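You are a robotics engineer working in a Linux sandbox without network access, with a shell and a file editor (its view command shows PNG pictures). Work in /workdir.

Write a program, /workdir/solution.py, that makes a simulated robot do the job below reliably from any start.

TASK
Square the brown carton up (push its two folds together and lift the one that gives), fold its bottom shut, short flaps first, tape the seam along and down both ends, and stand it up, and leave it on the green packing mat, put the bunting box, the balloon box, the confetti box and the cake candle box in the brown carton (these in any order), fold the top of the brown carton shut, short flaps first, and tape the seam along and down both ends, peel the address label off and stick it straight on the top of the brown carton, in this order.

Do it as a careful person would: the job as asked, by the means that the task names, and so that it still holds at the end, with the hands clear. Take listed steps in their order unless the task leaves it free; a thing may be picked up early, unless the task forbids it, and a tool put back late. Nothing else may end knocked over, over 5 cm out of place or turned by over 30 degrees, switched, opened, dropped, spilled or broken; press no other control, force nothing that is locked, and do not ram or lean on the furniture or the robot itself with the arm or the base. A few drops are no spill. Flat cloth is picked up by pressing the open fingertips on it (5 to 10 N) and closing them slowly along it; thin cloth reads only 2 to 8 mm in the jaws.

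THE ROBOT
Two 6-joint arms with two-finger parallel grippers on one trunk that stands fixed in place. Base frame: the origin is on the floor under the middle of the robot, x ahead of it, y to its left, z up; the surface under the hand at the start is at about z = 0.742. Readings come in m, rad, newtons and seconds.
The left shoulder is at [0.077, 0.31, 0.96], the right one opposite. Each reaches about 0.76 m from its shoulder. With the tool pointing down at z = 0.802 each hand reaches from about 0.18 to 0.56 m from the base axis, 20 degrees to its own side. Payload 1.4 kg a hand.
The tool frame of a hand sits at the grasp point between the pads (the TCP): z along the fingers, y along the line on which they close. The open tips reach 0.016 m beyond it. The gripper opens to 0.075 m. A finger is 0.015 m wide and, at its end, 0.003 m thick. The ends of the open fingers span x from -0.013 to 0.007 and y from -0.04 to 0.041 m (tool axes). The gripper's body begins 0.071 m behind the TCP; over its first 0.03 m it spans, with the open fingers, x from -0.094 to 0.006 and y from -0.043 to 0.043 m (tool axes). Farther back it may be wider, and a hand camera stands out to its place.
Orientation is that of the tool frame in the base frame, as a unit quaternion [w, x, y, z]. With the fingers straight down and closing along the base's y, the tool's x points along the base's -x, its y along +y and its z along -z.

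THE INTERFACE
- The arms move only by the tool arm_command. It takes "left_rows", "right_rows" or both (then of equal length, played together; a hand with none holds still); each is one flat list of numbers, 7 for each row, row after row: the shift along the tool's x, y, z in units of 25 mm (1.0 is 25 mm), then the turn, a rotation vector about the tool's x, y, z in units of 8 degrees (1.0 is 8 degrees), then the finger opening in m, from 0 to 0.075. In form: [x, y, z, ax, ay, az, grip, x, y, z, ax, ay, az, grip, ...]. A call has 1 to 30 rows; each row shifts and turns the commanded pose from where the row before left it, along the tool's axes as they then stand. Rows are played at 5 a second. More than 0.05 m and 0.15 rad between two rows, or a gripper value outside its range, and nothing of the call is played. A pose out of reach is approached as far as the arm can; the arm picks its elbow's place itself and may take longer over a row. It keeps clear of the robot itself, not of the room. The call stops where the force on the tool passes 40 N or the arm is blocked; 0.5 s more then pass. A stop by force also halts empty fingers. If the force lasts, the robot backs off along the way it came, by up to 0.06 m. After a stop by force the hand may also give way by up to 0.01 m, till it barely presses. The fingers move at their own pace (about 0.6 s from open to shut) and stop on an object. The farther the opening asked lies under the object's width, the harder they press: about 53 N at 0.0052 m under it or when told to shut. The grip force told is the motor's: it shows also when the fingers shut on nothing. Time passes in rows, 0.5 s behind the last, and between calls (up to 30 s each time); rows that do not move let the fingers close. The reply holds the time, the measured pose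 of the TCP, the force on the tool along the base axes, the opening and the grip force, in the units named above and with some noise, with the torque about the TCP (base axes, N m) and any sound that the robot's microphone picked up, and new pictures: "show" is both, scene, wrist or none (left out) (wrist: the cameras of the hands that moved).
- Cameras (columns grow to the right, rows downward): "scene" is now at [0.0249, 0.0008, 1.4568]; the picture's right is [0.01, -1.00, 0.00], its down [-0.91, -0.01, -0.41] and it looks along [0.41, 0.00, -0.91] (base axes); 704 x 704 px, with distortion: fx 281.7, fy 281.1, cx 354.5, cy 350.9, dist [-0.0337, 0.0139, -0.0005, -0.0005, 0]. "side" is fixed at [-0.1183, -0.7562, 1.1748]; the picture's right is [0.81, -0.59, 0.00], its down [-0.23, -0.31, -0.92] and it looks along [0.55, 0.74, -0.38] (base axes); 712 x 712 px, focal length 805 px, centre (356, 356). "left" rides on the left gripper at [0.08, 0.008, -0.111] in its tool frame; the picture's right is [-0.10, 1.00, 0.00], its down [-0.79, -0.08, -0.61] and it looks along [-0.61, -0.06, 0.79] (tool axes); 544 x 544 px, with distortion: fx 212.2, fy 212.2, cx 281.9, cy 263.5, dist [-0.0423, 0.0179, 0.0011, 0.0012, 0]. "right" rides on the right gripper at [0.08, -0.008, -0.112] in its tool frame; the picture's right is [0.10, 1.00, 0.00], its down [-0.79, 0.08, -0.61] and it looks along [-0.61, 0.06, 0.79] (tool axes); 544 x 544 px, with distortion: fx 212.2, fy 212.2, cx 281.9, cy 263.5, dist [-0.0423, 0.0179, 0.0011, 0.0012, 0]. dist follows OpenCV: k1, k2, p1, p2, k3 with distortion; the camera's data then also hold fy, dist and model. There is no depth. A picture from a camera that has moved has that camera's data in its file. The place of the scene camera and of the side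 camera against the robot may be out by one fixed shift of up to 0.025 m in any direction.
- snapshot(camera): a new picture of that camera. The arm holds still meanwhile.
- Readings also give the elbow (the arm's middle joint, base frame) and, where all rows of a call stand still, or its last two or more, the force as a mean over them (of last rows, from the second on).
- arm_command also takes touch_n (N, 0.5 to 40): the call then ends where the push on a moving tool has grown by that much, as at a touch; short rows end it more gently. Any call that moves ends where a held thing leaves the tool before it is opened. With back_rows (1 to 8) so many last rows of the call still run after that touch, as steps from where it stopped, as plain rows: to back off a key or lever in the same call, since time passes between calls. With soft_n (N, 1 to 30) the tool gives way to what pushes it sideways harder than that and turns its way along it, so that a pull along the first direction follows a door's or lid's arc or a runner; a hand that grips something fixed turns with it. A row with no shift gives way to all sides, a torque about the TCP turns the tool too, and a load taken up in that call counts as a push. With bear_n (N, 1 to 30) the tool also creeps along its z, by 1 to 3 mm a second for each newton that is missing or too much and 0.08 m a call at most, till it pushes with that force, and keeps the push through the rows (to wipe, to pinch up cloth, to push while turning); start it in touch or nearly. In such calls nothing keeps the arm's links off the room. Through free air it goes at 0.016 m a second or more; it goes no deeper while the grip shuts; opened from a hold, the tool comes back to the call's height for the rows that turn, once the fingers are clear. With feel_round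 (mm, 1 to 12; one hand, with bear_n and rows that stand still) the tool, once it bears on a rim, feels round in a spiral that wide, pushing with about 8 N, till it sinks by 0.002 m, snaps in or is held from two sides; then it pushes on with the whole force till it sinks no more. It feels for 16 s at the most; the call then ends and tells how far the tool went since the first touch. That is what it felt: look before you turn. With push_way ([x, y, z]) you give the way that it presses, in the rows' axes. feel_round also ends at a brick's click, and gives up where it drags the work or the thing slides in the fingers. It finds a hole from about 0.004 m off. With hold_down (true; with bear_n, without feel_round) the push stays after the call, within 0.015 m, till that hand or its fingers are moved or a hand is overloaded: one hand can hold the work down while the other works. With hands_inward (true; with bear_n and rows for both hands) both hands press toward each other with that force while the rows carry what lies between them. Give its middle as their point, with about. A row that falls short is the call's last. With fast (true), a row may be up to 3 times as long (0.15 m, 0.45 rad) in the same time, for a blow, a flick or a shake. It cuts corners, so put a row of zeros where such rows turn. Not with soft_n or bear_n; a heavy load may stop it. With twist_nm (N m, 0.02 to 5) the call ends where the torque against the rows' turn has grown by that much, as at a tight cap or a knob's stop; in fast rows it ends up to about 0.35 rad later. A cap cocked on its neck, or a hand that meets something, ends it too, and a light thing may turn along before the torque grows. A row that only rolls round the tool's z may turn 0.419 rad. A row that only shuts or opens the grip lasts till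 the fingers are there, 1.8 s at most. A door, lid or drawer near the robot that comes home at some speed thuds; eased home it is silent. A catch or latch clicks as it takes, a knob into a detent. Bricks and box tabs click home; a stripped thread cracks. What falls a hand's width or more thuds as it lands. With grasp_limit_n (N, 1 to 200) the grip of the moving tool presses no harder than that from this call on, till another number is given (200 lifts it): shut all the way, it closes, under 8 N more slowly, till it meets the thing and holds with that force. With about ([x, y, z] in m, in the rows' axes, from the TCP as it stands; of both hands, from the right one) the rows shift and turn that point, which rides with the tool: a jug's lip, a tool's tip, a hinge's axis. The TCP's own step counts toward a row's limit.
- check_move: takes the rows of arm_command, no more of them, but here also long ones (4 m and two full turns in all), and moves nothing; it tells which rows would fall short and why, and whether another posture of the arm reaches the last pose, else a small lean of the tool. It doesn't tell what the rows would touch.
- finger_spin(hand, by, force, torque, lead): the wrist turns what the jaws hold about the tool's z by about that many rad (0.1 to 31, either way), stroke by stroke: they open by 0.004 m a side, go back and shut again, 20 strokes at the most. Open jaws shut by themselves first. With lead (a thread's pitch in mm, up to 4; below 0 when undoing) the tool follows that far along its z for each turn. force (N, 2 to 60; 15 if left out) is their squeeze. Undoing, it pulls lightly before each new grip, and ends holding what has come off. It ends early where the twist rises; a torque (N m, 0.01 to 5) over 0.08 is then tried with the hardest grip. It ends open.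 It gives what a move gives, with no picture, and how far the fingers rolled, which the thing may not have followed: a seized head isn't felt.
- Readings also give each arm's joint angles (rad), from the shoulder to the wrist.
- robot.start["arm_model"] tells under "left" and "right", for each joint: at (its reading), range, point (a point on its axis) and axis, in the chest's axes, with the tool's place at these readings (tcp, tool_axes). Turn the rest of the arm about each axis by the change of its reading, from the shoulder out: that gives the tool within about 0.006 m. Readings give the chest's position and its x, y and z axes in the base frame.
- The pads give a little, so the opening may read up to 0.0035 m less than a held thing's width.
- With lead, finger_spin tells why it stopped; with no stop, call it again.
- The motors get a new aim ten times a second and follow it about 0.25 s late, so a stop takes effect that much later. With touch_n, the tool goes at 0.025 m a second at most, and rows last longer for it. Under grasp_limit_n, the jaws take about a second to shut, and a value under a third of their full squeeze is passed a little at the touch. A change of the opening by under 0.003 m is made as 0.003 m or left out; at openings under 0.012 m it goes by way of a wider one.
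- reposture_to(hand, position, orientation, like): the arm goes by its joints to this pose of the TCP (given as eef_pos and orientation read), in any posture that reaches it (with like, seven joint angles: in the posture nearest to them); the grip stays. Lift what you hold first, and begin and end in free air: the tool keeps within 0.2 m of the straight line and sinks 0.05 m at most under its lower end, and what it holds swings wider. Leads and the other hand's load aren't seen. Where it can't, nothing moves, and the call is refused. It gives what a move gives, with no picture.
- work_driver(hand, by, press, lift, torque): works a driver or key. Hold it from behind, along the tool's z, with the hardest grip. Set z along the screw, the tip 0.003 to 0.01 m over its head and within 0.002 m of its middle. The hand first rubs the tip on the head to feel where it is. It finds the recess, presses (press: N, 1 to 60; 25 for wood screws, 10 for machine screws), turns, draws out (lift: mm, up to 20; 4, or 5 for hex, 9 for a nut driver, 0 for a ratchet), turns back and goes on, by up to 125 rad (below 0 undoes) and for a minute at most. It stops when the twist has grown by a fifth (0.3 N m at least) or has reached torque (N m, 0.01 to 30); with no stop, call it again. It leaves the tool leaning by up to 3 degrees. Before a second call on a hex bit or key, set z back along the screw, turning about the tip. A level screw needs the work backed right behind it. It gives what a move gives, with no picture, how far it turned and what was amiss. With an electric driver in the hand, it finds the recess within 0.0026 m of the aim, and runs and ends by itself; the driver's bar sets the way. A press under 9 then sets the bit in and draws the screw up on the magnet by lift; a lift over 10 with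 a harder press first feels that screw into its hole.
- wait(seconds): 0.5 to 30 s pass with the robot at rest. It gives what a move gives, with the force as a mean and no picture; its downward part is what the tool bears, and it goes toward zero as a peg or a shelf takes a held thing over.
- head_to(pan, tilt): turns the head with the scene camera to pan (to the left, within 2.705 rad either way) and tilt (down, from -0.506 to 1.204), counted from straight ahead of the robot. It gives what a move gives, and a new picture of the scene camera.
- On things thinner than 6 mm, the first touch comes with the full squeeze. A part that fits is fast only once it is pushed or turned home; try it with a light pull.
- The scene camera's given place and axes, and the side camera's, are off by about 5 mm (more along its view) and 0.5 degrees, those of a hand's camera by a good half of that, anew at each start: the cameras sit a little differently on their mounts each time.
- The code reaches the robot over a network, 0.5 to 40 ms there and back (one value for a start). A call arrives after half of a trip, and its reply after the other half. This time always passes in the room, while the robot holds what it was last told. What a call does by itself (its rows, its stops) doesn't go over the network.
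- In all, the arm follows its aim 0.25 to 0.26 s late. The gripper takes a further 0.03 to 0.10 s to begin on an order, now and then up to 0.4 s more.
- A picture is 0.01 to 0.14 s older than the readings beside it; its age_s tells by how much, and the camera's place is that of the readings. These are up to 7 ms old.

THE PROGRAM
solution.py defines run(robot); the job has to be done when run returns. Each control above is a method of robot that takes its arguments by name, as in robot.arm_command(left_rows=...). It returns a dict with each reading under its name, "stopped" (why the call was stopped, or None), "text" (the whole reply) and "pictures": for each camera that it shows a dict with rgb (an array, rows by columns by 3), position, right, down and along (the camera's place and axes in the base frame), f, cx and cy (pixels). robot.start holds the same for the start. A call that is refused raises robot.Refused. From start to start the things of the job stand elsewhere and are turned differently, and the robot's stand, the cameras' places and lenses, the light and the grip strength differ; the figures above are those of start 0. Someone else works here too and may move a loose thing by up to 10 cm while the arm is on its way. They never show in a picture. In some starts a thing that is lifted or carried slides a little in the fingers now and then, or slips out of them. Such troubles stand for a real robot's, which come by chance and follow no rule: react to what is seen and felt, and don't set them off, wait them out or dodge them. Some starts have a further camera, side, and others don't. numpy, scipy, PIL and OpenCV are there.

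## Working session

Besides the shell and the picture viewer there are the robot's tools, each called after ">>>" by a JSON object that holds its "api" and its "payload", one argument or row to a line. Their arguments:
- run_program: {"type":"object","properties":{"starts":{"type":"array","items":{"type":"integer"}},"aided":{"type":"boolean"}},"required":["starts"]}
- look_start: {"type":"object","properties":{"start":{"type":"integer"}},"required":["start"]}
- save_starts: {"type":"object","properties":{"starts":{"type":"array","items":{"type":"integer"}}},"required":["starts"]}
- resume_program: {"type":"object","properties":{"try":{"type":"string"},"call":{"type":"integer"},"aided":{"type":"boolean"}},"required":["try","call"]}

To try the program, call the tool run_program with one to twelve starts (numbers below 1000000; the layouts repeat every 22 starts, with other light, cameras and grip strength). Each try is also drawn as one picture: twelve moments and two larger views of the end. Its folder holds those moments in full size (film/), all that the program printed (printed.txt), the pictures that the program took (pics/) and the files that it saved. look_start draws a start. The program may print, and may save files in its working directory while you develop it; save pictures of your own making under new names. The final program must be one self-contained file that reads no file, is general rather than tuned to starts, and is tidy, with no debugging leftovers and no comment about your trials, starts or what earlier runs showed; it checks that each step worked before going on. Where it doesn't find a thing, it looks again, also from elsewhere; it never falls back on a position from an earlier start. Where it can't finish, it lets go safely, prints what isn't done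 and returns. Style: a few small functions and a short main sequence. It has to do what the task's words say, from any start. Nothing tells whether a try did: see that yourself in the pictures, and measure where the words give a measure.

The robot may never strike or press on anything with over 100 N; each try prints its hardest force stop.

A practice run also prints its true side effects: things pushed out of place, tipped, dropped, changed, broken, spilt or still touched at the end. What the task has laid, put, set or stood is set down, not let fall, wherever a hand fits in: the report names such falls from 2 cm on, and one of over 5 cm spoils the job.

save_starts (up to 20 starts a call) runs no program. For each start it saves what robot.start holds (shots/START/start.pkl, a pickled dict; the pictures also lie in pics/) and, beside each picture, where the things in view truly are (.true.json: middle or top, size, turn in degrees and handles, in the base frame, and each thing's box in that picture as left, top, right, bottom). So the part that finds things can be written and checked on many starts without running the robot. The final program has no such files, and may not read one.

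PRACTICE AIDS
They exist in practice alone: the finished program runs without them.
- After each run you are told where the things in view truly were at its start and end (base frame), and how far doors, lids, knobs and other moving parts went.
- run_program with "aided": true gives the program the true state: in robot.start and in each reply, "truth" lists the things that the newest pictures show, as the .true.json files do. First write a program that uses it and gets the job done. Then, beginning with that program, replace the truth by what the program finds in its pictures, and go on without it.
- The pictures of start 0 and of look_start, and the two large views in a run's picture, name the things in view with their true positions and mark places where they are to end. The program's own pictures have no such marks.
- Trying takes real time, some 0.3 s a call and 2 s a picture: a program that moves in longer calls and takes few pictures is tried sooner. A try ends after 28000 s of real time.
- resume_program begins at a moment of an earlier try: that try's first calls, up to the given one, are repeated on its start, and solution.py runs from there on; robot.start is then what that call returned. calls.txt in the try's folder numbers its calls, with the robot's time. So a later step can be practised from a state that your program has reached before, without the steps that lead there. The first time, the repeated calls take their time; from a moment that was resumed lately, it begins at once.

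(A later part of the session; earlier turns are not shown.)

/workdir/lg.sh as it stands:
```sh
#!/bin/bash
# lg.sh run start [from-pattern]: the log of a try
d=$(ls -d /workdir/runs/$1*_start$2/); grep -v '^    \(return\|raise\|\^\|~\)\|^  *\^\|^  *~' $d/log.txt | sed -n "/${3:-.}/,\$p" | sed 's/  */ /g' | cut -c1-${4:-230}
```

```bash
cd /workdir && ./lg.sh 072 18 | cut -c1-220
```

```text
frame off [ 0.005 -0.003 0. ] side True
== cp 00 call 29
> set_aside balloon box
 wrist balloon box 0.03 [ -6. -52. 0.]
PRINT the balloon box has moved: looking again
!! trouble the balloon box has moved ['make_room', 'g', 'set_aside', 'take_box', 'reach_for']
 refind balloon box (np.float64(0.0881981774826955), array([ 0.343, -0.315, 0.758])) (np.float64(0.9046115705680696), array([ 0.349, -0.262, 0.758]))
[37] C [0.413, -0.004, 0.744] y-1.0 t0
 guess d [ 2 -1 0] yaw 0.0 skew 0.0 flaps [-7] | fit d [ 2 -1 0] yaw 0.0 skew 0.0 flaps [0] misfit 0.001
== cp 01 call 37
> set_aside balloon box
 wrist balloon box 0.97 [1. 0. 0.]
 refind balloon box False (np.float64(0.9188859006880403), array([ 0.348, -0.526, 0.758]))
[54] C [0.413, -0.004, 0.744] y-1.0 t0
 guess d [ 2 -1 0] yaw 0.0 skew 0.0 flaps [0] | fit d [ 2 -2 0] yaw -0.0 skew 0.0 flaps [0] misfit 0.001
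== cp 02 call 54
== cp 03 call 54
> raise_flap
 confirm 0.001
[67] C [0.414, -0.004, 0.744] y-1.0 t0
 guess d [ 1 -1 0] yaw 0.3 skew 0.0 flaps [2] | fit d [ 0 -1 0] yaw -0.0 skew 0.0 flaps [0] misfit 0.002
== cp 04 call 67
> shift
 choose left -1.388 [ 0.874 0.396 -0.282] [-0.485 0.726 -0.488] reach@0 -1.388, plinth/ball35@8 0.009, table/ball32@7 0.020
 confirm 0.002
[77] C [0.418, 0.055, 0.744] y-44.0 t0
 guess d [ 4 -2 0] yaw -1.1 skew 0.0 flaps [-3] | fit d [1 1 0] yaw -0.0 skew 0.0 flaps [0] misfit 0.001
== cp 05 call 77
> shift
 confirm 0.001
[87] C [0.474, 0.074, 0.744] y-89.0 t0
 guess d [0 1 0] yaw -0.8 skew 0.0 flaps [-3] | fit d [3 0 0] yaw 0.0 skew 0.0 flaps [0] misfit 0.007
== cp 06 call 87
> fold_walls
[101] C [0.47, 0.083, 0.744] y-86.0 t0
 guess d [ 3 -7 2] yaw -3.2 skew 2.1 flaps [3] | fit d [2 1 0] yaw 0.0 skew 0.0 flaps [0] misfit 0.002
== cp 07 call 101
> shift
 confirm 0.002
[111] C [0.471, -0.021, 0.744] y-90.0 t0 bB=-30
 guess d [4 1 0] yaw -0.3 skew 0.9 flaps [-1] | fit d [ 1 0 -1] yaw -0.5 skew 0.0 flaps [0] misfit 0.001
== cp 08 call 111
> fold_walls
[123] C [0.498, -0.038, 0.744] y-96.0 t0 bB=-30
 guess d [-17 87 66] yaw 6.2 skew 80.3 flaps [0] | fit d [ 2 0 -1] yaw -0.3 skew 0.0 flaps [0] misfit 0.003
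== cp 09 call 123
> shift
 confirm 0.006
[133] C [0.474, 0.072, 0.744] y-90.0 t0
 guess d [ 2 3 -1] yaw 0.4 skew -0.5 flaps [0] | fit d [2 1 0] yaw -0.0 skew 0.0 flaps [0] misfit 0.001
== cp 10 call 133
> fold_walls
[145] C [0.473, 0.076, 0.744] y-89.0 t0
 guess d [ 2 -3 0] yaw -1.3 skew 0.1 flaps [0] | fit d [2 1 0] yaw -0.0 skew 0.0 flaps [0] misfit 0.002
== cp 11 call 145
> shift
 confirm 0.002
[155] C [0.471, -0.023, 0.744] y-89.0 t0 bB=-30
 guess d [ 4 3 -1] yaw -0.6 skew 0.2 flaps [-1] | fit d [ 1 1 -1] yaw -0.5 skew 0.0 flaps [-1] misfit 0.002
== cp 12 call 155
> fold_walls
[167] C [0.486, -0.008, 0.744] y-86.0 t0
 guess d [-15 -4 1] yaw -4.0 skew 7.7 flaps [-4] | fit d [ 2 -1 0] yaw -0.0 skew 0.0 flaps [0] misfit 0.003
== cp 13 call 167
== cp 14 call 167
> move_gun
 wrist gun 0.84 False
 refind gun (np.float64(0.6272054210063998), array([ 0.491, -0.423, 0.769])) (np.float64(0.8986131595980604), array([ 0.484, -0.428, 0.769]))
[183] C [0.486, -0.008, 0.744] y-86.0 t0
 guess d [ 2 -1 0] yaw 0.1 skew -0.3 flaps [0] | fit d [ 2 -1 0] yaw -0.0 skew 0.0 flaps [0] misfit 0.003
== cp 15 call 183
> upend
 choose right -2.039 [ 0.083 0.993 -0.082] [-0.88 0.111 0.462] J4@12 -2.039, J5@0 0.010
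 confirm 0.003
[194] C [0.402, -0.074, 0.868] y-70.0 t90
 guess d [-16 1 0] yaw -4.9 skew 4.2 flaps [-1, -1, 5, 0] | fit d [0 1 0] yaw 0.0 skew 0.0 flaps [0, 0, 0, 0] misfit 0.005
== cp 16 call 194
> fold_right
 confirm 0.003
 choose right -0.005 [ 0.144 0.806 -0.574] [-0.101 -0.565 -0.819] blk7/ball8@10 -0.005
[214] C [0.405, -0.072, 0.868] y-69.0 t90
 guess d [ 1 -22 0] yaw -0.5 skew -15.4 flaps [-2, 6, -4, -1] | fit d [-1 1 0] yaw 0.0 skew 0.0 flaps [0, 0, 0, 0] misfit 0.003
== cp 17 call 214
> slide
 choose right -1.238 [-0.239 0.523 -0.818] [-0.258 0.778 0.573] J4@0 -1.238
 confirm 0.003
[224] C [0.393, -0.066, 0.868] y-73.0 t90
 guess d [-8 -3 0] yaw -1.2 skew 4.1 flaps [1, 1, 2, -1] | fit d [-1 3 0] yaw 0.0 skew 0.0 flaps [0, 0, 0, 0] misfit 0.003
== cp 18 call 224
> fold_left
[238] C [0.404, -0.068, 0.868] y-73.0 t90
 guess d [-11 3 0] yaw -0.3 skew -1.7 flaps [1, -9, 1, 5] | fit d [-1 1 0] yaw 0.0 skew 0.0 flaps [0, 0, 0, 0] misfit 0.002
== cp 19 call 238
> tuck
 confirm 0.002
[257] C [0.404, -0.068, 0.868] y-74.0 t90
 guess d [-1 0 0] yaw 0.4 skew -0.7 flaps [2, -11, -2, -22] | fit d [1 1 0] yaw 0.0 skew 0.0 flaps [0, 0, 0, 0] misfit 0.002
== cp 20 call 257
> slide
 choose right -1.860 [-0.663 0.405 -0.63 ] [0.124 0.889 0.441] J4@8 -1.860
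 confirm 0.001
[267] C [0.402, -0.071, 0.868] y-74.0 t90
 guess d [-16 -2 0] yaw -0.5 skew -0.2 flaps [0, 1, -1, 0] | fit d [0 1 0] yaw 0.0 skew 0.0 flaps [0, 0, 0, 0] misfit 0.002
== cp 21 call 267
> fold_long
 refind feeder (np.float64(0.6332610278388663), array([0.599, 0.346, 0.777])) (np.float64(0.7062924180725227), array([0.605, 0.286, 0.777]))
[276] C [0.403, -0.07, 0.868] y-74.0 t90 bB=90 bT=8 fB=90 lB=90 lT=1 lwall=88 rB=90
 guess d [-2 2 1] yaw -0.3 skew 2.1 flaps [0, 0] | fit d [0 1 1] yaw -0.4 skew 2.1 flaps [1, -1] misfit 0.002
> tape
 wrist gun 0.82 False
 [288] text: heard: rip, rip
 [289] text: heard: snap, rip
 [292] text: heard: rip, rip, rip, rip
 [295] text: heard: rip, rip
 [298] text: heard: snap
 refind feeder (np.float64(0.40729913240286686), array([0.605, 0.286, 0.777])) (np.float64(0.8791491109811269), array([0.599, 0.346, 0.777]))
[309] C [0.404, -0.07, 0.868] y-74.0 t90
 guess d [-1 0 0] yaw 0.4 skew 0.0 flaps [5, -1] | fit d [ 0 -1 0] yaw 0.0 skew 0.0 flaps [0, 0] misfit 0.006
== cp 22 call 309
== cp 23 call 309
> lay_over
[321] C [0.537, -0.022, 0.897] y-90.0 t180
 guess d [-19 0 0] yaw -0.5 skew 0.0 flaps [3] | fit d [2 0 0] yaw 0.0 skew 0.0 flaps [0] misfit 0.009
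== cp 24 call 321
> upend
 confirm 0.010
[331] C [0.52, -0.002, 0.794] y-90.0 t90
 guess d [-3 5 0] yaw -0.5 skew 0.0 flaps [-2, -2, -3, -1] | fit d [ 5 -3 0] yaw -0.0 skew 0.0 flaps [0, 0, 0, 0] misfit 0.009
== cp 25 call 331
== cp 26 call 331
> stow cake candle box
 stow cake candle box 0.008 blk11/ball32@2 0.003, blk0/ball12@4 0.003, blk5/ball33@4 0.003 | table/ball32@0 0.027
 wrist cake candle box 0.74 [1. 1. 0.]
 confirm 0.001
[348] C [0.52, -0.002, 0.794] y-90.0 t90
 guess d [ 5 -3 0] yaw 0.1 skew 0.0 flaps [0, 0, -1, 0] | fit d [ 5 -3 0] yaw -0.0 skew 0.0 flaps [0, 0, 0, 0] misfit 0.013
== cp 27 call 348
> stow bunting box
 stow bunting box 0.004 blk12/ball2@4 -0.001, blk2/ball13@4 -0.000, blk11/ball32@2 0.001 | table/ball32@0 0.017
 wrist bunting box 0.88 [1. 1. 0.]
 confirm 0.004
[363] C [0.52, -0.002, 0.794] y-90.0 t90
 guess d [ 5 -3 0] yaw -0.1 skew 0.0 flaps [0, 0, -18, 0] | fit d [ 5 -2 0] yaw -0.0 skew 0.0 flaps [0, 0, 0, 0] misfit 0.015
== cp 28 call 363
> stow balloon box
 stow balloon box 0.005 blk0/ball13@4 0.000, blk12/ball32@4 0.001, blk9/ball12@2 0.001 | blk0/ball8@0 0.021, table/ball32@0 0.023
 wrist balloon box 0.92 [ 0. -0. 0.]
 confirm 0.001
[379] C [0.524, -0.002, 0.794] y-91.0 t90
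 guess d [ 1 -4 0] yaw 1.2 skew 0.0 flaps [0, -1, 1, 0] | fit d [ 5 -3 0] yaw -0.0 skew 0.0 flaps [0, 0, 0, 0] misfit 0.019
== cp 29 call 379
> stow confetti box
 stow confetti box -0.000 blk13/ball32@4 -0.012, blk9/ball23@3 -0.010, blk7/ball32@2 -0.007 | table/ball32@0 0.022
 wrist confetti box 0.77 [ 1. -0. 0.]
 confirm 0.002
[395] C [0.523, -0.001, 0.794] y-91.0 t90
 guess d [ 6 -3 0] yaw -0.8 skew 0.0 flaps [0, 3, 20, 0] | fit d [ 5 -3 0] yaw -0.0 skew 0.0 flaps [0, 0, 0, 0] misfit 0.021
== cp 30 call 395
== cp 31 call 395
> slide
 confirm 0.013
[405] C [0.526, -0.025, 0.794] y-76.0 t90
 guess d [ 4 -3 0] yaw 0.2 skew 0.0 flaps [-1, 0, 0, 2] | fit d [ 6 -3 0] yaw -0.0 skew 0.0 flaps [0, 0, 0, 0] misfit 0.019
== cp 32 call 405
> fold_right
 confirm 0.020
 choose right -0.005 [ 0.214 0.791 -0.574] [-0.15 -0.554 -0.819] blk4/ball4@6 -0.005
[426] C [0.528, -0.024, 0.794] y-76.0 t90
 guess d [ 4 -3 0] yaw -0.3 skew 0.0 flaps [1, -2, 3, -2] | fit d [5 0 0] yaw -0.0 skew 0.0 flaps [0, 0, 0, 0] misfit 0.008
== cp 33 call 426
> fold_left
 [433] stop: stopped in row 20 (left hand): the force on the tool passed its limit at 41 N (the readings are from after the stop); the commanded pose is now the me
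PRINT a move was stopped (stopped in row 20 (left hand): the force on the tool passed its limit at 41 N (the readings are from after the stop); the commanded pose is now the measured one): looking again
!! trouble a move was stopped (stopped in row 20 (left hand): the force on the tool passed its limit at 41 N (the readings are from after the stop); the commanded pose is now the measured one) ['<lambda>', 'close', 'g', 
[441] C [0.543, -0.061, 0.794] y-78.0 t90
 guess d [-10 34 0] yaw 2.0 skew 0.0 flaps [1, -14, -3, 1] | fit d [ 4 -3 0] yaw -0.0 skew 0.0 flaps [0, 0, 0, 0] misfit 0.010
== cp 34 call 441
> slide
 confirm 0.009
[451] C [0.53, -0.028, 0.794] y-76.0 t90
 guess d [0 0 0] yaw 0.4 skew 0.0 flaps [-1, 2, 2, -1] | fit d [ 5 -1 0] yaw -0.0 skew 0.0 flaps [0, 0, 0, 0] misfit 0.010
== cp 35 call 451
> fold_left
 [459] stop: stopped in row 20 (left hand): the force on the tool passed its limit at 42 N (the readings are from after the stop); the commanded pose is now the me
PRINT a move was stopped (stopped in row 20 (left hand): the force on the tool passed its limit at 42 N (the readings are from after the stop); the commanded pose is now the measured one): looking again
!! trouble a move was stopped (stopped in row 20 (left hand): the force on the tool passed its limit at 42 N (the readings are from after the stop); the commanded pose is now the measured one) ['<lambda>', 'close', 'g', 
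[467] C [0.544, -0.065, 0.794] y-78.0 t90
 guess d [-9 32 0] yaw 2.4 skew 0.0 flaps [0, -1, -1, 0] | fit d [ 5 -2 0] yaw -0.0 skew 0.0 flaps [0, 0, 0, 0] misfit 0.008
== cp 36 call 467
> slide
 confirm 0.007
[477] C [0.529, -0.027, 0.794] y-76.0 t90
 guess d [ 1 -1 0] yaw 0.3 skew 0.0 flaps [0, 1, 1, -1] | fit d [ 6 -1 0] yaw -0.0 skew 0.0 flaps [0, 0, 0, 0] misfit 0.010
== cp 37 call 477
> fold_left
 [486] stop: stopped in row 20 (left hand): the force on the tool passed its limit at 42 N (the readings are from after the stop); the commanded pose is now the me
PRINT a move was stopped (stopped in row 20 (left hand): the force on the tool passed its limit at 42 N (the readings are from after the stop); the commanded pose is now the measured one): looking again
!! trouble a move was stopped (stopped in row 20 (left hand): the force on the tool passed its limit at 42 N (the readings are from after the stop); the commanded pose is now the measured one) ['<lambda>', 'close', 'g', 
[494] C [0.541, -0.061, 0.794] y-77.0 t90
 guess d [-6 32 0] yaw 0.9 skew 0.0 flaps [0, -1, -1, 0] | fit d [ 5 -1 0] yaw -0.0 skew 0.0 flaps [0, 0, 0, 0] misfit 0.007
== cp 38 call 494
> slide
 confirm 0.007
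[504] C [0.529, -0.027, 0.794] y-76.0 t90
 guess d [ 1 -1 0] yaw 0.4 skew 0.0 flaps [-1, 2, 1, 0] | fit d [ 5 -1 0] yaw -0.0 skew 0.0 flaps [0, 0, 0, 0] misfit 0.009
== cp 39 call 504
> fold_left
 [513] stop: stopped in row 20 (left hand): the force on the tool passed its limit at 43 N (the readings are from after the stop); the commanded pose is now the me
PRINT a move was stopped (stopped in row 20 (left hand): the force on the tool passed its limit at 43 N (the readings are from after the stop); the commanded pose is now the measured one): looking again
!! trouble a move was stopped (stopped in row 20 (left hand): the force on the tool passed its limit at 43 N (the readings are from after the stop); the commanded pose is now the measured one) ['<lambda>', 'close', 'g', 
[521] C [0.543, -0.067, 0.794] y-78.0 t90
 guess d [-8 36 0] yaw 2.2 skew 0.0 flaps [0, -2, -1, 1] | fit d [ 6 -2 0] yaw -0.0 skew 0.0 flaps [0, 0, 0, 0] misfit 0.007
== cp 40 call 521
> slide
 confirm 0.006
[531] C [0.528, -0.027, 0.794] y-75.0 t90
 guess d [ 1 -1 0] yaw -0.1 skew 0.0 flaps [0, 1, 1, 0] | fit d [ 5 -1 0] yaw -0.0 skew 0.0 flaps [0, 0, 0, 0] misfit 0.009
== cp 41 call 531
> fold_left
 [540] stop: stopped in row 20 (left hand): the force on the tool passed its limit at 44 N (the readings are from after the stop); the commanded pose is now the me
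PRINT a move was stopped (stopped in row 20 (left hand): the force on the tool passed its limit at 44 N (the readings are from after the stop); the commanded pose is now the measured one): looking again
!! trouble a move was stopped (stopped in row 20 (left hand): the force on the tool passed its limit at 44 N (the readings are from after the stop); the commanded pose is now the measured one) ['<lambda>', 'close', 'g', 
[548] C [0.54, -0.059, 0.794] y-77.0 t90
 guess d [-7 28 0] yaw 1.6 skew 0.0 flaps [0, -2, -1, 1] | fit d [ 5 -3 0] yaw -0.0 skew 0.0 flaps [0, 0, 0, 0] misfit 0.007
== cp 42 call 548
> slide
 confirm 0.006
[558] C [0.53, -0.027, 0.794] y-76.0 t90
 guess d [-1 -1 0] yaw 0.0 skew 0.0 flaps [0, 8, 1, -2] | fit d [ 5 -1 0] yaw -0.0 skew 0.0 flaps [0, 0, 0, 0] misfit 0.008
== cp 43 call 558
> fold_left
 [565] stop: stopped in row 20 (left hand): the force on the tool passed its limit at 42 N (the readings are from after the stop); the commanded pose is now the me
PRINT a move was stopped (stopped in row 20 (left hand): the force on the tool passed its limit at 42 N (the readings are from after the stop); the commanded pose is now the measured one): looking again
!! trouble a move was stopped (stopped in row 20 (left hand): the force on the tool passed its limit at 42 N (the readings are from after the stop); the commanded pose is now the measured one) ['<lambda>', 'close', 'g', 
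[573] C [0.545, -0.064, 0.794] y-77.0 t90
 guess d [-10 34 0] yaw 1.6 skew 0.0 flaps [0, -7, -1, 0] | fit d [ 5 -1 0] yaw -0.0 skew 0.0 flaps [0, 0, 0, 0] misfit 0.005
Traceback (most recent call last):
 File "solution.py", line 1906, in run
 try: experiment(robot)
 File "solution.py", line 2024, in experiment
 for rig.k,(what,(stage,n)) in list(enumerate(STAGES.items()))[k0:UNTIL]: work(rig,stage,n)
 File "solution.py", line 1850, in work
<run_path>.Failed: too many tries
```

```bash
cd /workdir && ./lg.sh 072 10 | cut -c1-220; echo ------; ./lg.sh 072 15 | cut -c1-220
```

```text
frame off [-0.007 -0.002 0. ] side True
== cp 00 call 27
> set_aside confetti box
 wrist confetti box 0.89 [ 1. -1. 0.]
 refind confetti box False (np.float64(0.8847581944269899), array([ 0.418, -0.477, 0.757]))
[44] C [0.518, 0.038, 0.744] y-82.0 t0
 guess d [5 1 0] yaw 1.0 skew 0.0 flaps [5] | fit d [2 0 0] yaw -0.0 skew 0.0 flaps [0] misfit 0.002
== cp 01 call 44
> set_aside balloon box
 wrist balloon box 0.96 [ 1. -0. 0.]
 refind balloon box False (np.float64(0.8153352202711028), array([ 0.415, -0.58 , 0.758]))
[59] C [0.518, 0.038, 0.744] y-82.0 t0
 guess d [2 0 0] yaw -0.0 skew 0.0 flaps [0] | fit d [2 0 0] yaw 0.0 skew 0.0 flaps [0] misfit 0.002
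== cp 02 call 59
> set_aside cake candle box
 wrist cake candle box 0.74 [0. 0. 0.]
 refind cake candle box False (np.float64(0.8738602669380033), array([0.576, 0.278, 0.751]))
[75] C [0.518, 0.038, 0.744] y-82.0 t0
 guess d [2 0 0] yaw 0.1 skew 0.0 flaps [0] | fit d [2 0 0] yaw -0.0 skew 0.0 flaps [0] misfit 0.002
== cp 03 call 75
== cp 04 call 75
> raise_flap
 confirm 0.001
 [83] stop: stopped in row 5 (right hand): the force on the tool passed its limit at 46 N (the readings are from after the stop); the commanded pose is now the me
PRINT a move was stopped (stopped in row 5 (right hand): the force on the tool passed its limit at 46 N (the readings are from after the stop); the commanded pose is now the measured one): looking again
!! trouble a move was stopped (stopped in row 5 (right hand): the force on the tool passed its limit at 46 N (the readings are from after the stop); the commanded pose is now the measured one) ['square_up', 'g', 'raise_f
[91] C [0.52, 0.038, 0.744] y-81.0 t0
 guess d [-1 0 0] yaw -0.7 skew 0.0 flaps [0] | fit d [1 0 0] yaw -0.0 skew 0.0 flaps [0] misfit 0.001
== cp 05 call 91
> raise_flap
 confirm 0.001
[106] C [0.537, 0.037, 0.744] y-75.0 t0
 guess d [-25 -1 0] yaw -6.9 skew 0.0 flaps [-16] | fit d [4 1 0] yaw -0.0 skew 0.0 flaps [0] misfit 0.005
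== cp 06 call 106
> shift
 choose left -0.026 [ 0.929 0.249 -0.273] [-0.259 0.966 0. ] plinth/ball35@8 -0.026, table/ball18@1 0.009
 choose right -0.000 [ 0.962 -0.096 -0.256] [-0.074 -0.993 0.093] table/ball26@1 -0.000, plinth/ball34@8 0.008
 [108] text: right hand out of reach, approached as far as the arm can: row 25 (row 25: the arm would meet the robot's body; short by 0.025 m and 0.0 rad)
PRINT a move was stopped (out of reach): looking again
!! trouble a move was stopped (out of reach) ['square_up', 'g', 'shift', 'take_flap', 'travel', 'play']
[116] C [0.537, 0.037, 0.744] y-75.0 t0
 guess d [4 1 0] yaw -0.1 skew 0.0 flaps [0] | fit d [4 1 0] yaw 0.0 skew 0.0 flaps [0] misfit 0.006
== cp 07 call 116
> shift
 choose left -0.027 [ 0.93 0.251 -0.27 ] [-0.26 0.966 -0. ] plinth/ball35@8 -0.027, table/ball18@1 0.009
 choose right -0.000 [ 0.963 -0.095 -0.253] [-0.073 -0.993 0.092] table/ball26@1 -0.000, plinth/ball34@8 0.007
 [118] text: right hand out of reach, approached as far as the arm can: row 27 (row 27: the arm would meet the robot's body; short by 0.01 m and 0.0 rad)
PRINT a move was stopped (out of reach): looking again
!! trouble a move was stopped (out of reach) ['square_up', 'g', 'shift', 'take_flap', 'travel', 'play']
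[126] C [0.537, 0.037, 0.744] y-75.0 t0
 guess d [4 1 0] yaw 0.0 skew 0.0 flaps [0] | fit d [4 1 0] yaw 0.0 skew 0.0 flaps [0] misfit 0.006
== cp 08 call 126
> shift
 choose left -0.027 [ 0.929 0.25 -0.271] [-0.26 0.966 0. ] plinth/ball35@8 -0.027, table/ball18@1 0.009
 choose right -0.000 [ 0.962 -0.095 -0.255] [-0.074 -0.993 0.093] table/ball26@1 -0.000, plinth/ball34@8 0.007
 [128] text: right hand out of reach, approached as far as the arm can: row 25 (row 25: the arm would meet the robot's body; short by 0.027 m and 0.0 rad)
PRINT a move was stopped (out of reach): looking again
!! trouble a move was stopped (out of reach) ['square_up', 'g', 'shift', 'take_flap', 'travel', 'play']
[136] C [0.537, 0.037, 0.744] y-75.0 t0
 guess d [4 1 0] yaw 0.0 skew 0.0 flaps [0] | fit d [4 1 0] yaw -0.0 skew 0.0 flaps [0] misfit 0.006
== cp 09 call 136
> shift
 choose left -0.026 [ 0.929 0.25 -0.272] [-0.26 0.966 -0. ] plinth/ball35@8 -0.026, table/ball18@1 0.009
 choose right -0.000 [ 0.962 -0.095 -0.256] [-0.074 -0.993 0.093] table/ball26@1 -0.000, plinth/ball34@8 0.008
 [138] text: right hand out of reach, approached as far as the arm can: row 25 (row 25: the arm would meet the robot's body; short by 0.021 m and 0.0 rad)
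PRINT a move was stopped (out of reach): looking again
!! trouble a move was stopped (out of reach) ['square_up', 'g', 'shift', 'take_flap', 'travel', 'play']
[146] C [0.537, 0.037, 0.744] y-75.0 t0
 guess d [4 1 0] yaw -0.1 skew 0.0 flaps [0] | fit d [4 1 0] yaw -0.0 skew 0.0 flaps [0] misfit 0.007
== cp 10 call 146
> shift
 choose left -0.027 [ 0.929 0.251 -0.271] [-0.261 0.965 0. ] plinth/ball35@8 -0.027, table/ball18@1 0.009
 choose right -0.000 [ 0.962 -0.094 -0.254] [-0.073 -0.993 0.093] table/ball26@1 -0.000, plinth/ball34@8 0.007
 [148] text: right hand out of reach, approached as far as the arm can: row 25 (row 25: the arm would meet the robot's body; short by 0.026 m and 0.0 rad)
PRINT a move was stopped (out of reach): looking again
!! trouble a move was stopped (out of reach) ['square_up', 'g', 'shift', 'take_flap', 'travel', 'play']
[156] C [0.537, 0.037, 0.744] y-75.0 t0
 guess d [4 1 0] yaw 0.0 skew 0.0 flaps [0] | fit d [4 1 0] yaw -0.0 skew 0.0 flaps [0] misfit 0.006
== cp 11 call 156
> shift
 choose left -0.026 [ 0.929 0.251 -0.272] [-0.26 0.966 0. ] plinth/ball35@8 -0.026, table/ball18@1 0.009
 choose right -0.000 [ 0.962 -0.095 -0.256] [-0.073 -0.993 0.093] table/ball26@1 -0.000, plinth/ball34@8 0.008
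 [158] text: right hand out of reach, approached as far as the arm can: row 25 (row 25: the arm would meet the robot's body; short by 0.016 m and 0.0 rad)
PRINT a move was stopped (out of reach): looking again
!! trouble a move was stopped (out of reach) ['square_up', 'g', 'shift', 'take_flap', 'travel', 'play']
[166] C [0.537, 0.037, 0.744] y-75.0 t0
 guess d [4 1 0] yaw 0.0 skew 0.0 flaps [0] | fit d [4 1 0] yaw 0.0 skew 0.0 flaps [0] misfit 0.006
== cp 12 call 166
> shift
 choose left -0.027 [ 0.929 0.25 -0.272] [-0.26 0.966 0. ] plinth/ball35@8 -0.027, table/ball18@1 0.009
 choose right -0.000 [ 0.962 -0.095 -0.255] [-0.073 -0.993 0.093] table/ball26@1 -0.000, plinth/ball34@8 0.007
 [168] text: right hand out of reach, approached as far as the arm can: row 25 (row 25: the arm would meet the robot's body; short by 0.015 m and 0.0 rad)
PRINT a move was stopped (out of reach): looking again
!! trouble a move was stopped (out of reach) ['square_up', 'g', 'shift', 'take_flap', 'travel', 'play']
[176] C [0.537, 0.037, 0.744] y-75.0 t0
 guess d [4 1 0] yaw 0.0 skew 0.0 flaps [0] | fit d [4 1 0] yaw -0.0 skew 0.0 flaps [0] misfit 0.006
== cp 13 call 176
> shift
 choose left -0.026 [ 0.929 0.25 -0.273] [-0.26 0.966 0. ] plinth/ball35@8 -0.026, table/ball18@1 0.009
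 choose right -0.000 [ 0.962 -0.095 -0.256] [-0.074 -0.993 0.093] table/ball26@1 -0.000, plinth/ball34@8 0.008
 [178] text: right hand out of reach, approached as far as the arm can: row 25 (row 25: the arm would meet the robot's body; short by 0.012 m and 0.0 rad)
PRINT a move was stopped (out of reach): looking again
!! trouble a move was stopped (out of reach) ['square_up', 'g', 'shift', 'take_flap', 'travel', 'play']
[186] C [0.537, 0.037, 0.744] y-75.0 t0
 guess d [5 1 0] yaw 0.1 skew 0.0 flaps [0] | fit d [4 1 0] yaw -0.0 skew 0.0 flaps [0] misfit 0.006
== cp 14 call 186
> shift
 choose left -0.026 [ 0.929 0.249 -0.273] [-0.259 0.966 -0. ] plinth/ball35@8 -0.026, table/ball18@1 0.009
 choose right 0.000 [ 0.962 -0.096 -0.257] [-0.074 -0.993 0.093] table/ball26@1 0.000, plinth/ball34@8 0.008
 [188] text: right hand out of reach, approached as far as the arm can: row 25 (row 25: the arm would meet the robot's body; short by 0.024 m and 0.0 rad)
PRINT a move was stopped (out of reach): looking again
!! trouble a move was stopped (out of reach) ['square_up', 'g', 'shift', 'take_flap', 'travel', 'play']
[196] C [0.537, 0.037, 0.744] y-75.0 t0
 guess d [4 1 0] yaw -0.1 skew 0.0 flaps [0] | fit d [4 1 0] yaw 0.0 skew 0.0 flaps [0] misfit 0.006
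== cp 15 call 196
> shift
 choose left -0.027 [ 0.929 0.25 -0.271] [-0.26 0.966 -0. ] plinth/ball35@8 -0.027, table/ball18@1 0.009
 choose right -0.000 [ 0.962 -0.095 -0.255] [-0.074 -0.993 0.093] table/ball26@1 -0.000, plinth/ball34@8 0.007
 [198] text: right hand out of reach, approached as far as the arm can: row 25 (row 25: the arm would meet the robot's body; short by 0.017 m and 0.0 rad)
PRINT a move was stopped (out of reach): looking again
!! trouble a move was stopped (out of reach) ['square_up', 'g', 'shift', 'take_flap', 'travel', 'play']
[206] C [0.537, 0.037, 0.744] y-75.0 t0
 guess d [5 1 0] yaw 0.0 skew 0.0 flaps [0] | fit d [4 1 0] yaw 0.0 skew 0.0 flaps [0] misfit 0.006
== cp 16 call 206
> shift
 choose left -0.026 [ 0.929 0.25 -0.273] [-0.259 0.966 0. ] plinth/ball35@8 -0.026, table/ball18@1 0.009
 choose right 0.000 [ 0.962 -0.096 -0.257] [-0.074 -0.993 0.094] table/ball26@1 0.000, plinth/ball34@8 0.008
 [208] text: right hand out of reach, approached as far as the arm can: row 25 (row 25: the arm would meet the robot's body; short by 0.015 m and 0.0 rad)
PRINT a move was stopped (out of reach): looking again
!! trouble a move was stopped (out of reach) ['square_up', 'g', 'shift', 'take_flap', 'travel', 'play']
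[216] C [0.537, 0.037, 0.744] y-75.0 t0
 guess d [4 1 0] yaw 0.0 skew 0.0 flaps [0] | fit d [4 1 0] yaw -0.0 skew 0.0 flaps [0] misfit 0.006
== cp 17 call 216
> shift
 choose left -0.026 [ 0.929 0.249 -0.273] [-0.259 0.966 0. ] plinth/ball35@8 -0.026, table/ball18@1 0.009
 choose right 0.000 [ 0.962 -0.096 -0.257] [-0.074 -0.993 0.093] table/ball26@1 0.000, plinth/ball34@8 0.008
 [218] text: right hand out of reach, approached as far as the arm can: row 25 (row 25: the arm would meet the robot's body; short by 0.021 m and 0.0 rad)
PRINT a move was stopped (out of reach): looking again
!! trouble a move was stopped (out of reach) ['square_up', 'g', 'shift', 'take_flap', 'travel', 'play']
[226] C [0.537, 0.037, 0.744] y-75.0 t0
 guess d [5 1 0] yaw 0.0 skew 0.0 flaps [0] | fit d [5 1 0] yaw 0.0 skew 0.0 flaps [0] misfit 0.006
Traceback (most recent call last):
 File "solution.py", line 1906, in run
 try: experiment(robot)
 File "solution.py", line 2024, in experiment
 for rig.k,(what,(stage,n)) in list(enumerate(STAGES.items()))[k0:UNTIL]: work(rig,stage,n)
 File "solution.py", line 1850, in work
<run_path>.Failed: too many tries

------
frame off [-0.003 0.001 0. ] side True
== cp 00 call 27
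> set_aside bunting box
 wrist bunting box 0.96 [-0. 0. 0.]
 refind bunting box False (np.float64(0.9194381609123428), array([0.37 , 0.353, 0.755]))
[43] C [0.512, 0.117, 0.744] y-122.0 t0
 guess d [ 2 -1 0] yaw 0.0 skew 0.0 flaps [7] | fit d [-2 2 0] yaw 0.0 skew 0.0 flaps [0] misfit 0.002
== cp 01 call 43
> set_aside confetti box
 wrist confetti box 0.86 [ 1. -1. 0.]
 refind confetti box False (np.float64(0.7795891453752051), array([ 0.391, -0.35 , 0.757]))
[59] C [0.512, 0.117, 0.744] y-122.0 t0
 guess d [-2 2 0] yaw -0.0 skew 0.0 flaps [0] | fit d [-2 2 0] yaw 0.0 skew 0.0 flaps [0] misfit 0.002
== cp 02 call 59
> set_aside cake candle box
 wrist cake candle box 0.94 [-0. 1. 0.]
 refind cake candle box False (np.float64(0.8423754383902505), array([0.51 , 0.351, 0.751]))
[76] C [0.512, 0.117, 0.744] y-122.0 t0
 guess d [-2 2 0] yaw -0.0 skew 0.0 flaps [0] | fit d [-2 2 0] yaw 0.0 skew 0.0 flaps [0] misfit 0.002
== cp 03 call 76
> set_aside balloon box
 wrist balloon box 0.96 [ 1. -1. 0.]
 refind balloon box False (np.float64(0.881403191128211), array([ 0.392, -0.451, 0.758]))
[93] C [0.512, 0.117, 0.744] y-122.0 t0
 guess d [-2 2 0] yaw 0.1 skew 0.0 flaps [0] | fit d [-2 2 0] yaw 0.0 skew 0.0 flaps [0] misfit 0.002
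== cp 04 call 93
== cp 05 call 93
> raise_flap
 confirm 0.001
[108] C [0.512, 0.117, 0.744] y-122.0 t0
 guess d [-2 2 0] yaw -0.0 skew 0.0 flaps [-4] | fit d [ 3 -1 0] yaw 0.0 skew 0.0 flaps [0] misfit 0.003
== cp 06 call 108
> shift
 choose left -0.003 [ 0.517 -0.732 -0.445] [-0.757 -0.633 0.162] plinth/ball35@8 -0.003, J4@8 0.007, table/ball16@1 0.019
 confirm 0.003
[118] C [0.479, 0.122, 0.744] y-90.0 t0
 guess d [ 5 3 -1] yaw 0.5 skew -0.8 flaps [-3] | fit d [3 0 0] yaw -0.0 skew 0.0 flaps [0] misfit 0.004
== cp 07 call 118
> fold_walls
[130] C [0.479, 0.125, 0.744] y-90.0 t0
 guess d [ 2 -1 3] yaw -0.0 skew 2.6 flaps [4] | fit d [2 2 0] yaw 0.9 skew 0.0 flaps [0] misfit 0.003
== cp 08 call 130
> shift
 confirm 0.001
[140] C [0.482, 0.028, 0.744] y-90.0 t0
 guess d [ 2 2 -1] yaw 0.4 skew -0.3 flaps [-3] | fit d [2 1 0] yaw 0.0 skew 0.0 flaps [0] misfit 0.008
== cp 09 call 140
> fold_walls
[151] C [0.488, 0.029, 0.744] y-93.0 t0
 guess d [-3 10 1] yaw 1.3 skew 7.8 flaps [0] | fit d [ 2 -1 0] yaw -0.0 skew 0.0 flaps [0] misfit 0.005
== cp 10 call 151
== cp 11 call 151
> move_gun
 wrist gun 0.72 False
 refind gun (np.float64(0.6529465445228317), array([ 0.491, -0.423, 0.769])) (np.float64(0.8618445460070884), array([ 0.484, -0.427, 0.769]))
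[167] C [0.488, 0.029, 0.744] y-93.0 t0
 guess d [ 2 -1 0] yaw -0.1 skew -0.1 flaps [0] | fit d [ 1 -1 0] yaw 0.0 skew 0.0 flaps [0] misfit 0.005
== cp 12 call 167
> upend
 choose right -2.036 [ 0.181 0.98 -0.082] [-0.864 0.198 0.462] J4@12 -2.036, J5@6 0.019
 confirm 0.005
[178] C [0.406, -0.07, 0.868] y-71.0 t90
 guess d [-12 -6 0] yaw -4.7 skew 4.3 flaps [-2, 0, -3, 0] | fit d [ 0 -2 0] yaw 0.0 skew 0.0 flaps [0, 0, 0, 0] misfit 0.010
== cp 13 call 178
> fold_right
 confirm 0.012
 choose right -0.005 [ 0.146 0.806 -0.574] [-0.102 -0.564 -0.819] blk7/ball4@6 -0.005
[199] C [0.407, -0.071, 0.868] y-70.0 t90
 guess d [ 3 -20 0] yaw 0.4 skew -15.6 flaps [-2, 8, 2, -2] | fit d [-1 1 0] yaw -0.0 skew 0.0 flaps [0, 0, 0, 0] misfit 0.005
== cp 14 call 199
> fold_left
[213] C [0.406, -0.078, 0.868] y-68.0 t90
 guess d [1 7 0] yaw -2.8 skew 1.9 flaps [3, -27, -1, 3] | fit d [-1 0 0] yaw -0.0 skew 0.0 flaps [0, 0, 0, 0] misfit 0.003
== cp 15 call 213
> slide
 choose right -1.155 [-0.213 0.533 -0.819] [-0.31 0.758 0.574] J4@0 -1.155
 confirm 0.004
[223] C [0.395, -0.075, 0.868] y-74.0 t90
 guess d [-1 -1 0] yaw -0.8 skew 0.6 flaps [-1, 15, 0, 1] | fit d [-1 1 0] yaw -0.0 skew 0.0 flaps [0, 0, 0, 0] misfit 0.005
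== cp 16 call 223
> tuck
 confirm 0.006
[242] C [0.395, -0.073, 0.868] y-75.0 t90
 guess d [-1 0 0] yaw 1.0 skew -0.9 flaps [3, -7, -1, -20] | fit d [0 1 0] yaw -0.0 skew 0.0 flaps [0, 0, 0, 0] misfit 0.004
== cp 17 call 242
> fold_long
 refind feeder (0.0, array([0.719, 0.329, 0.777])) None
[251] C [0.393, -0.074, 0.868] y-75.0 t90 bB=90 fB=90 fT=3 lB=90 lwall=87 rB=90
 guess d [2 4 0] yaw -0.4 skew 2.6 flaps [0, 0] | fit d [0 2 0] yaw -1.5 skew 2.6 flaps [1, -1] misfit 0.008
> tape
 choose right 0.004 [-0. 0. -1.] [ 0.107 -0.994 -0. ] blk3/ball6@1 0.004
 wrist gun 0.85 False
 [262] text: heard: rip, rip, rip
 [263] text: heard: rip, rip
 [266] text: heard: rip, rip, rip, rip
 [268] text: left hand out of reach, approached as far as the arm can: row 11 (row 11: the arm would meet the other arm; short by 0.006 m and 0.017 rad)
PRINT a move was stopped (out of reach): looking again
!! trouble a move was stopped (out of reach) ['<lambda>', 'close', 'g', 'tape', 'move', 'move', 'play']
 [269] text: left hand out of reach, approached as far as the arm can: row 1 (row 1: the arm would meet the other arm; short by 0.003 m and 0.0 rad)
 [270] text: right hand out of reach, approached as far as the arm can: row 1 (row 1: the arm would meet the other arm; short by 0.009 m and 0.07 rad)
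 [271] text: left hand out of reach, approached as far as the arm can: row 20 (row 20: joint 4 at its end (1 is at the shoulder); short by 0.019 m and 0.017 rad)
Traceback (most recent call last):
 File "solution.py", line 1906, in run
 try: experiment(robot)
 File "solution.py", line 2024, in experiment
 for rig.k,(what,(stage,n)) in list(enumerate(STAGES.items()))[k0:UNTIL]: work(rig,stage,n)
 File "solution.py", line 1848, in work
 park(rig, hand, expected)
 File "solution.py", line 645, in park
 rig.travel(hand, (*parked(hand), hand.grip), carton.blocks())
 File "solution.py", line 437, in travel
 self.play({hand: [(pose, goal[2]) for a, b in zip(aims, aims[1:]) for pose in sweep(hand.side, a, b)]})
 File "solution.py", line 399, in play
<run_path>.Failed: a move was stopped (out of reach)
```

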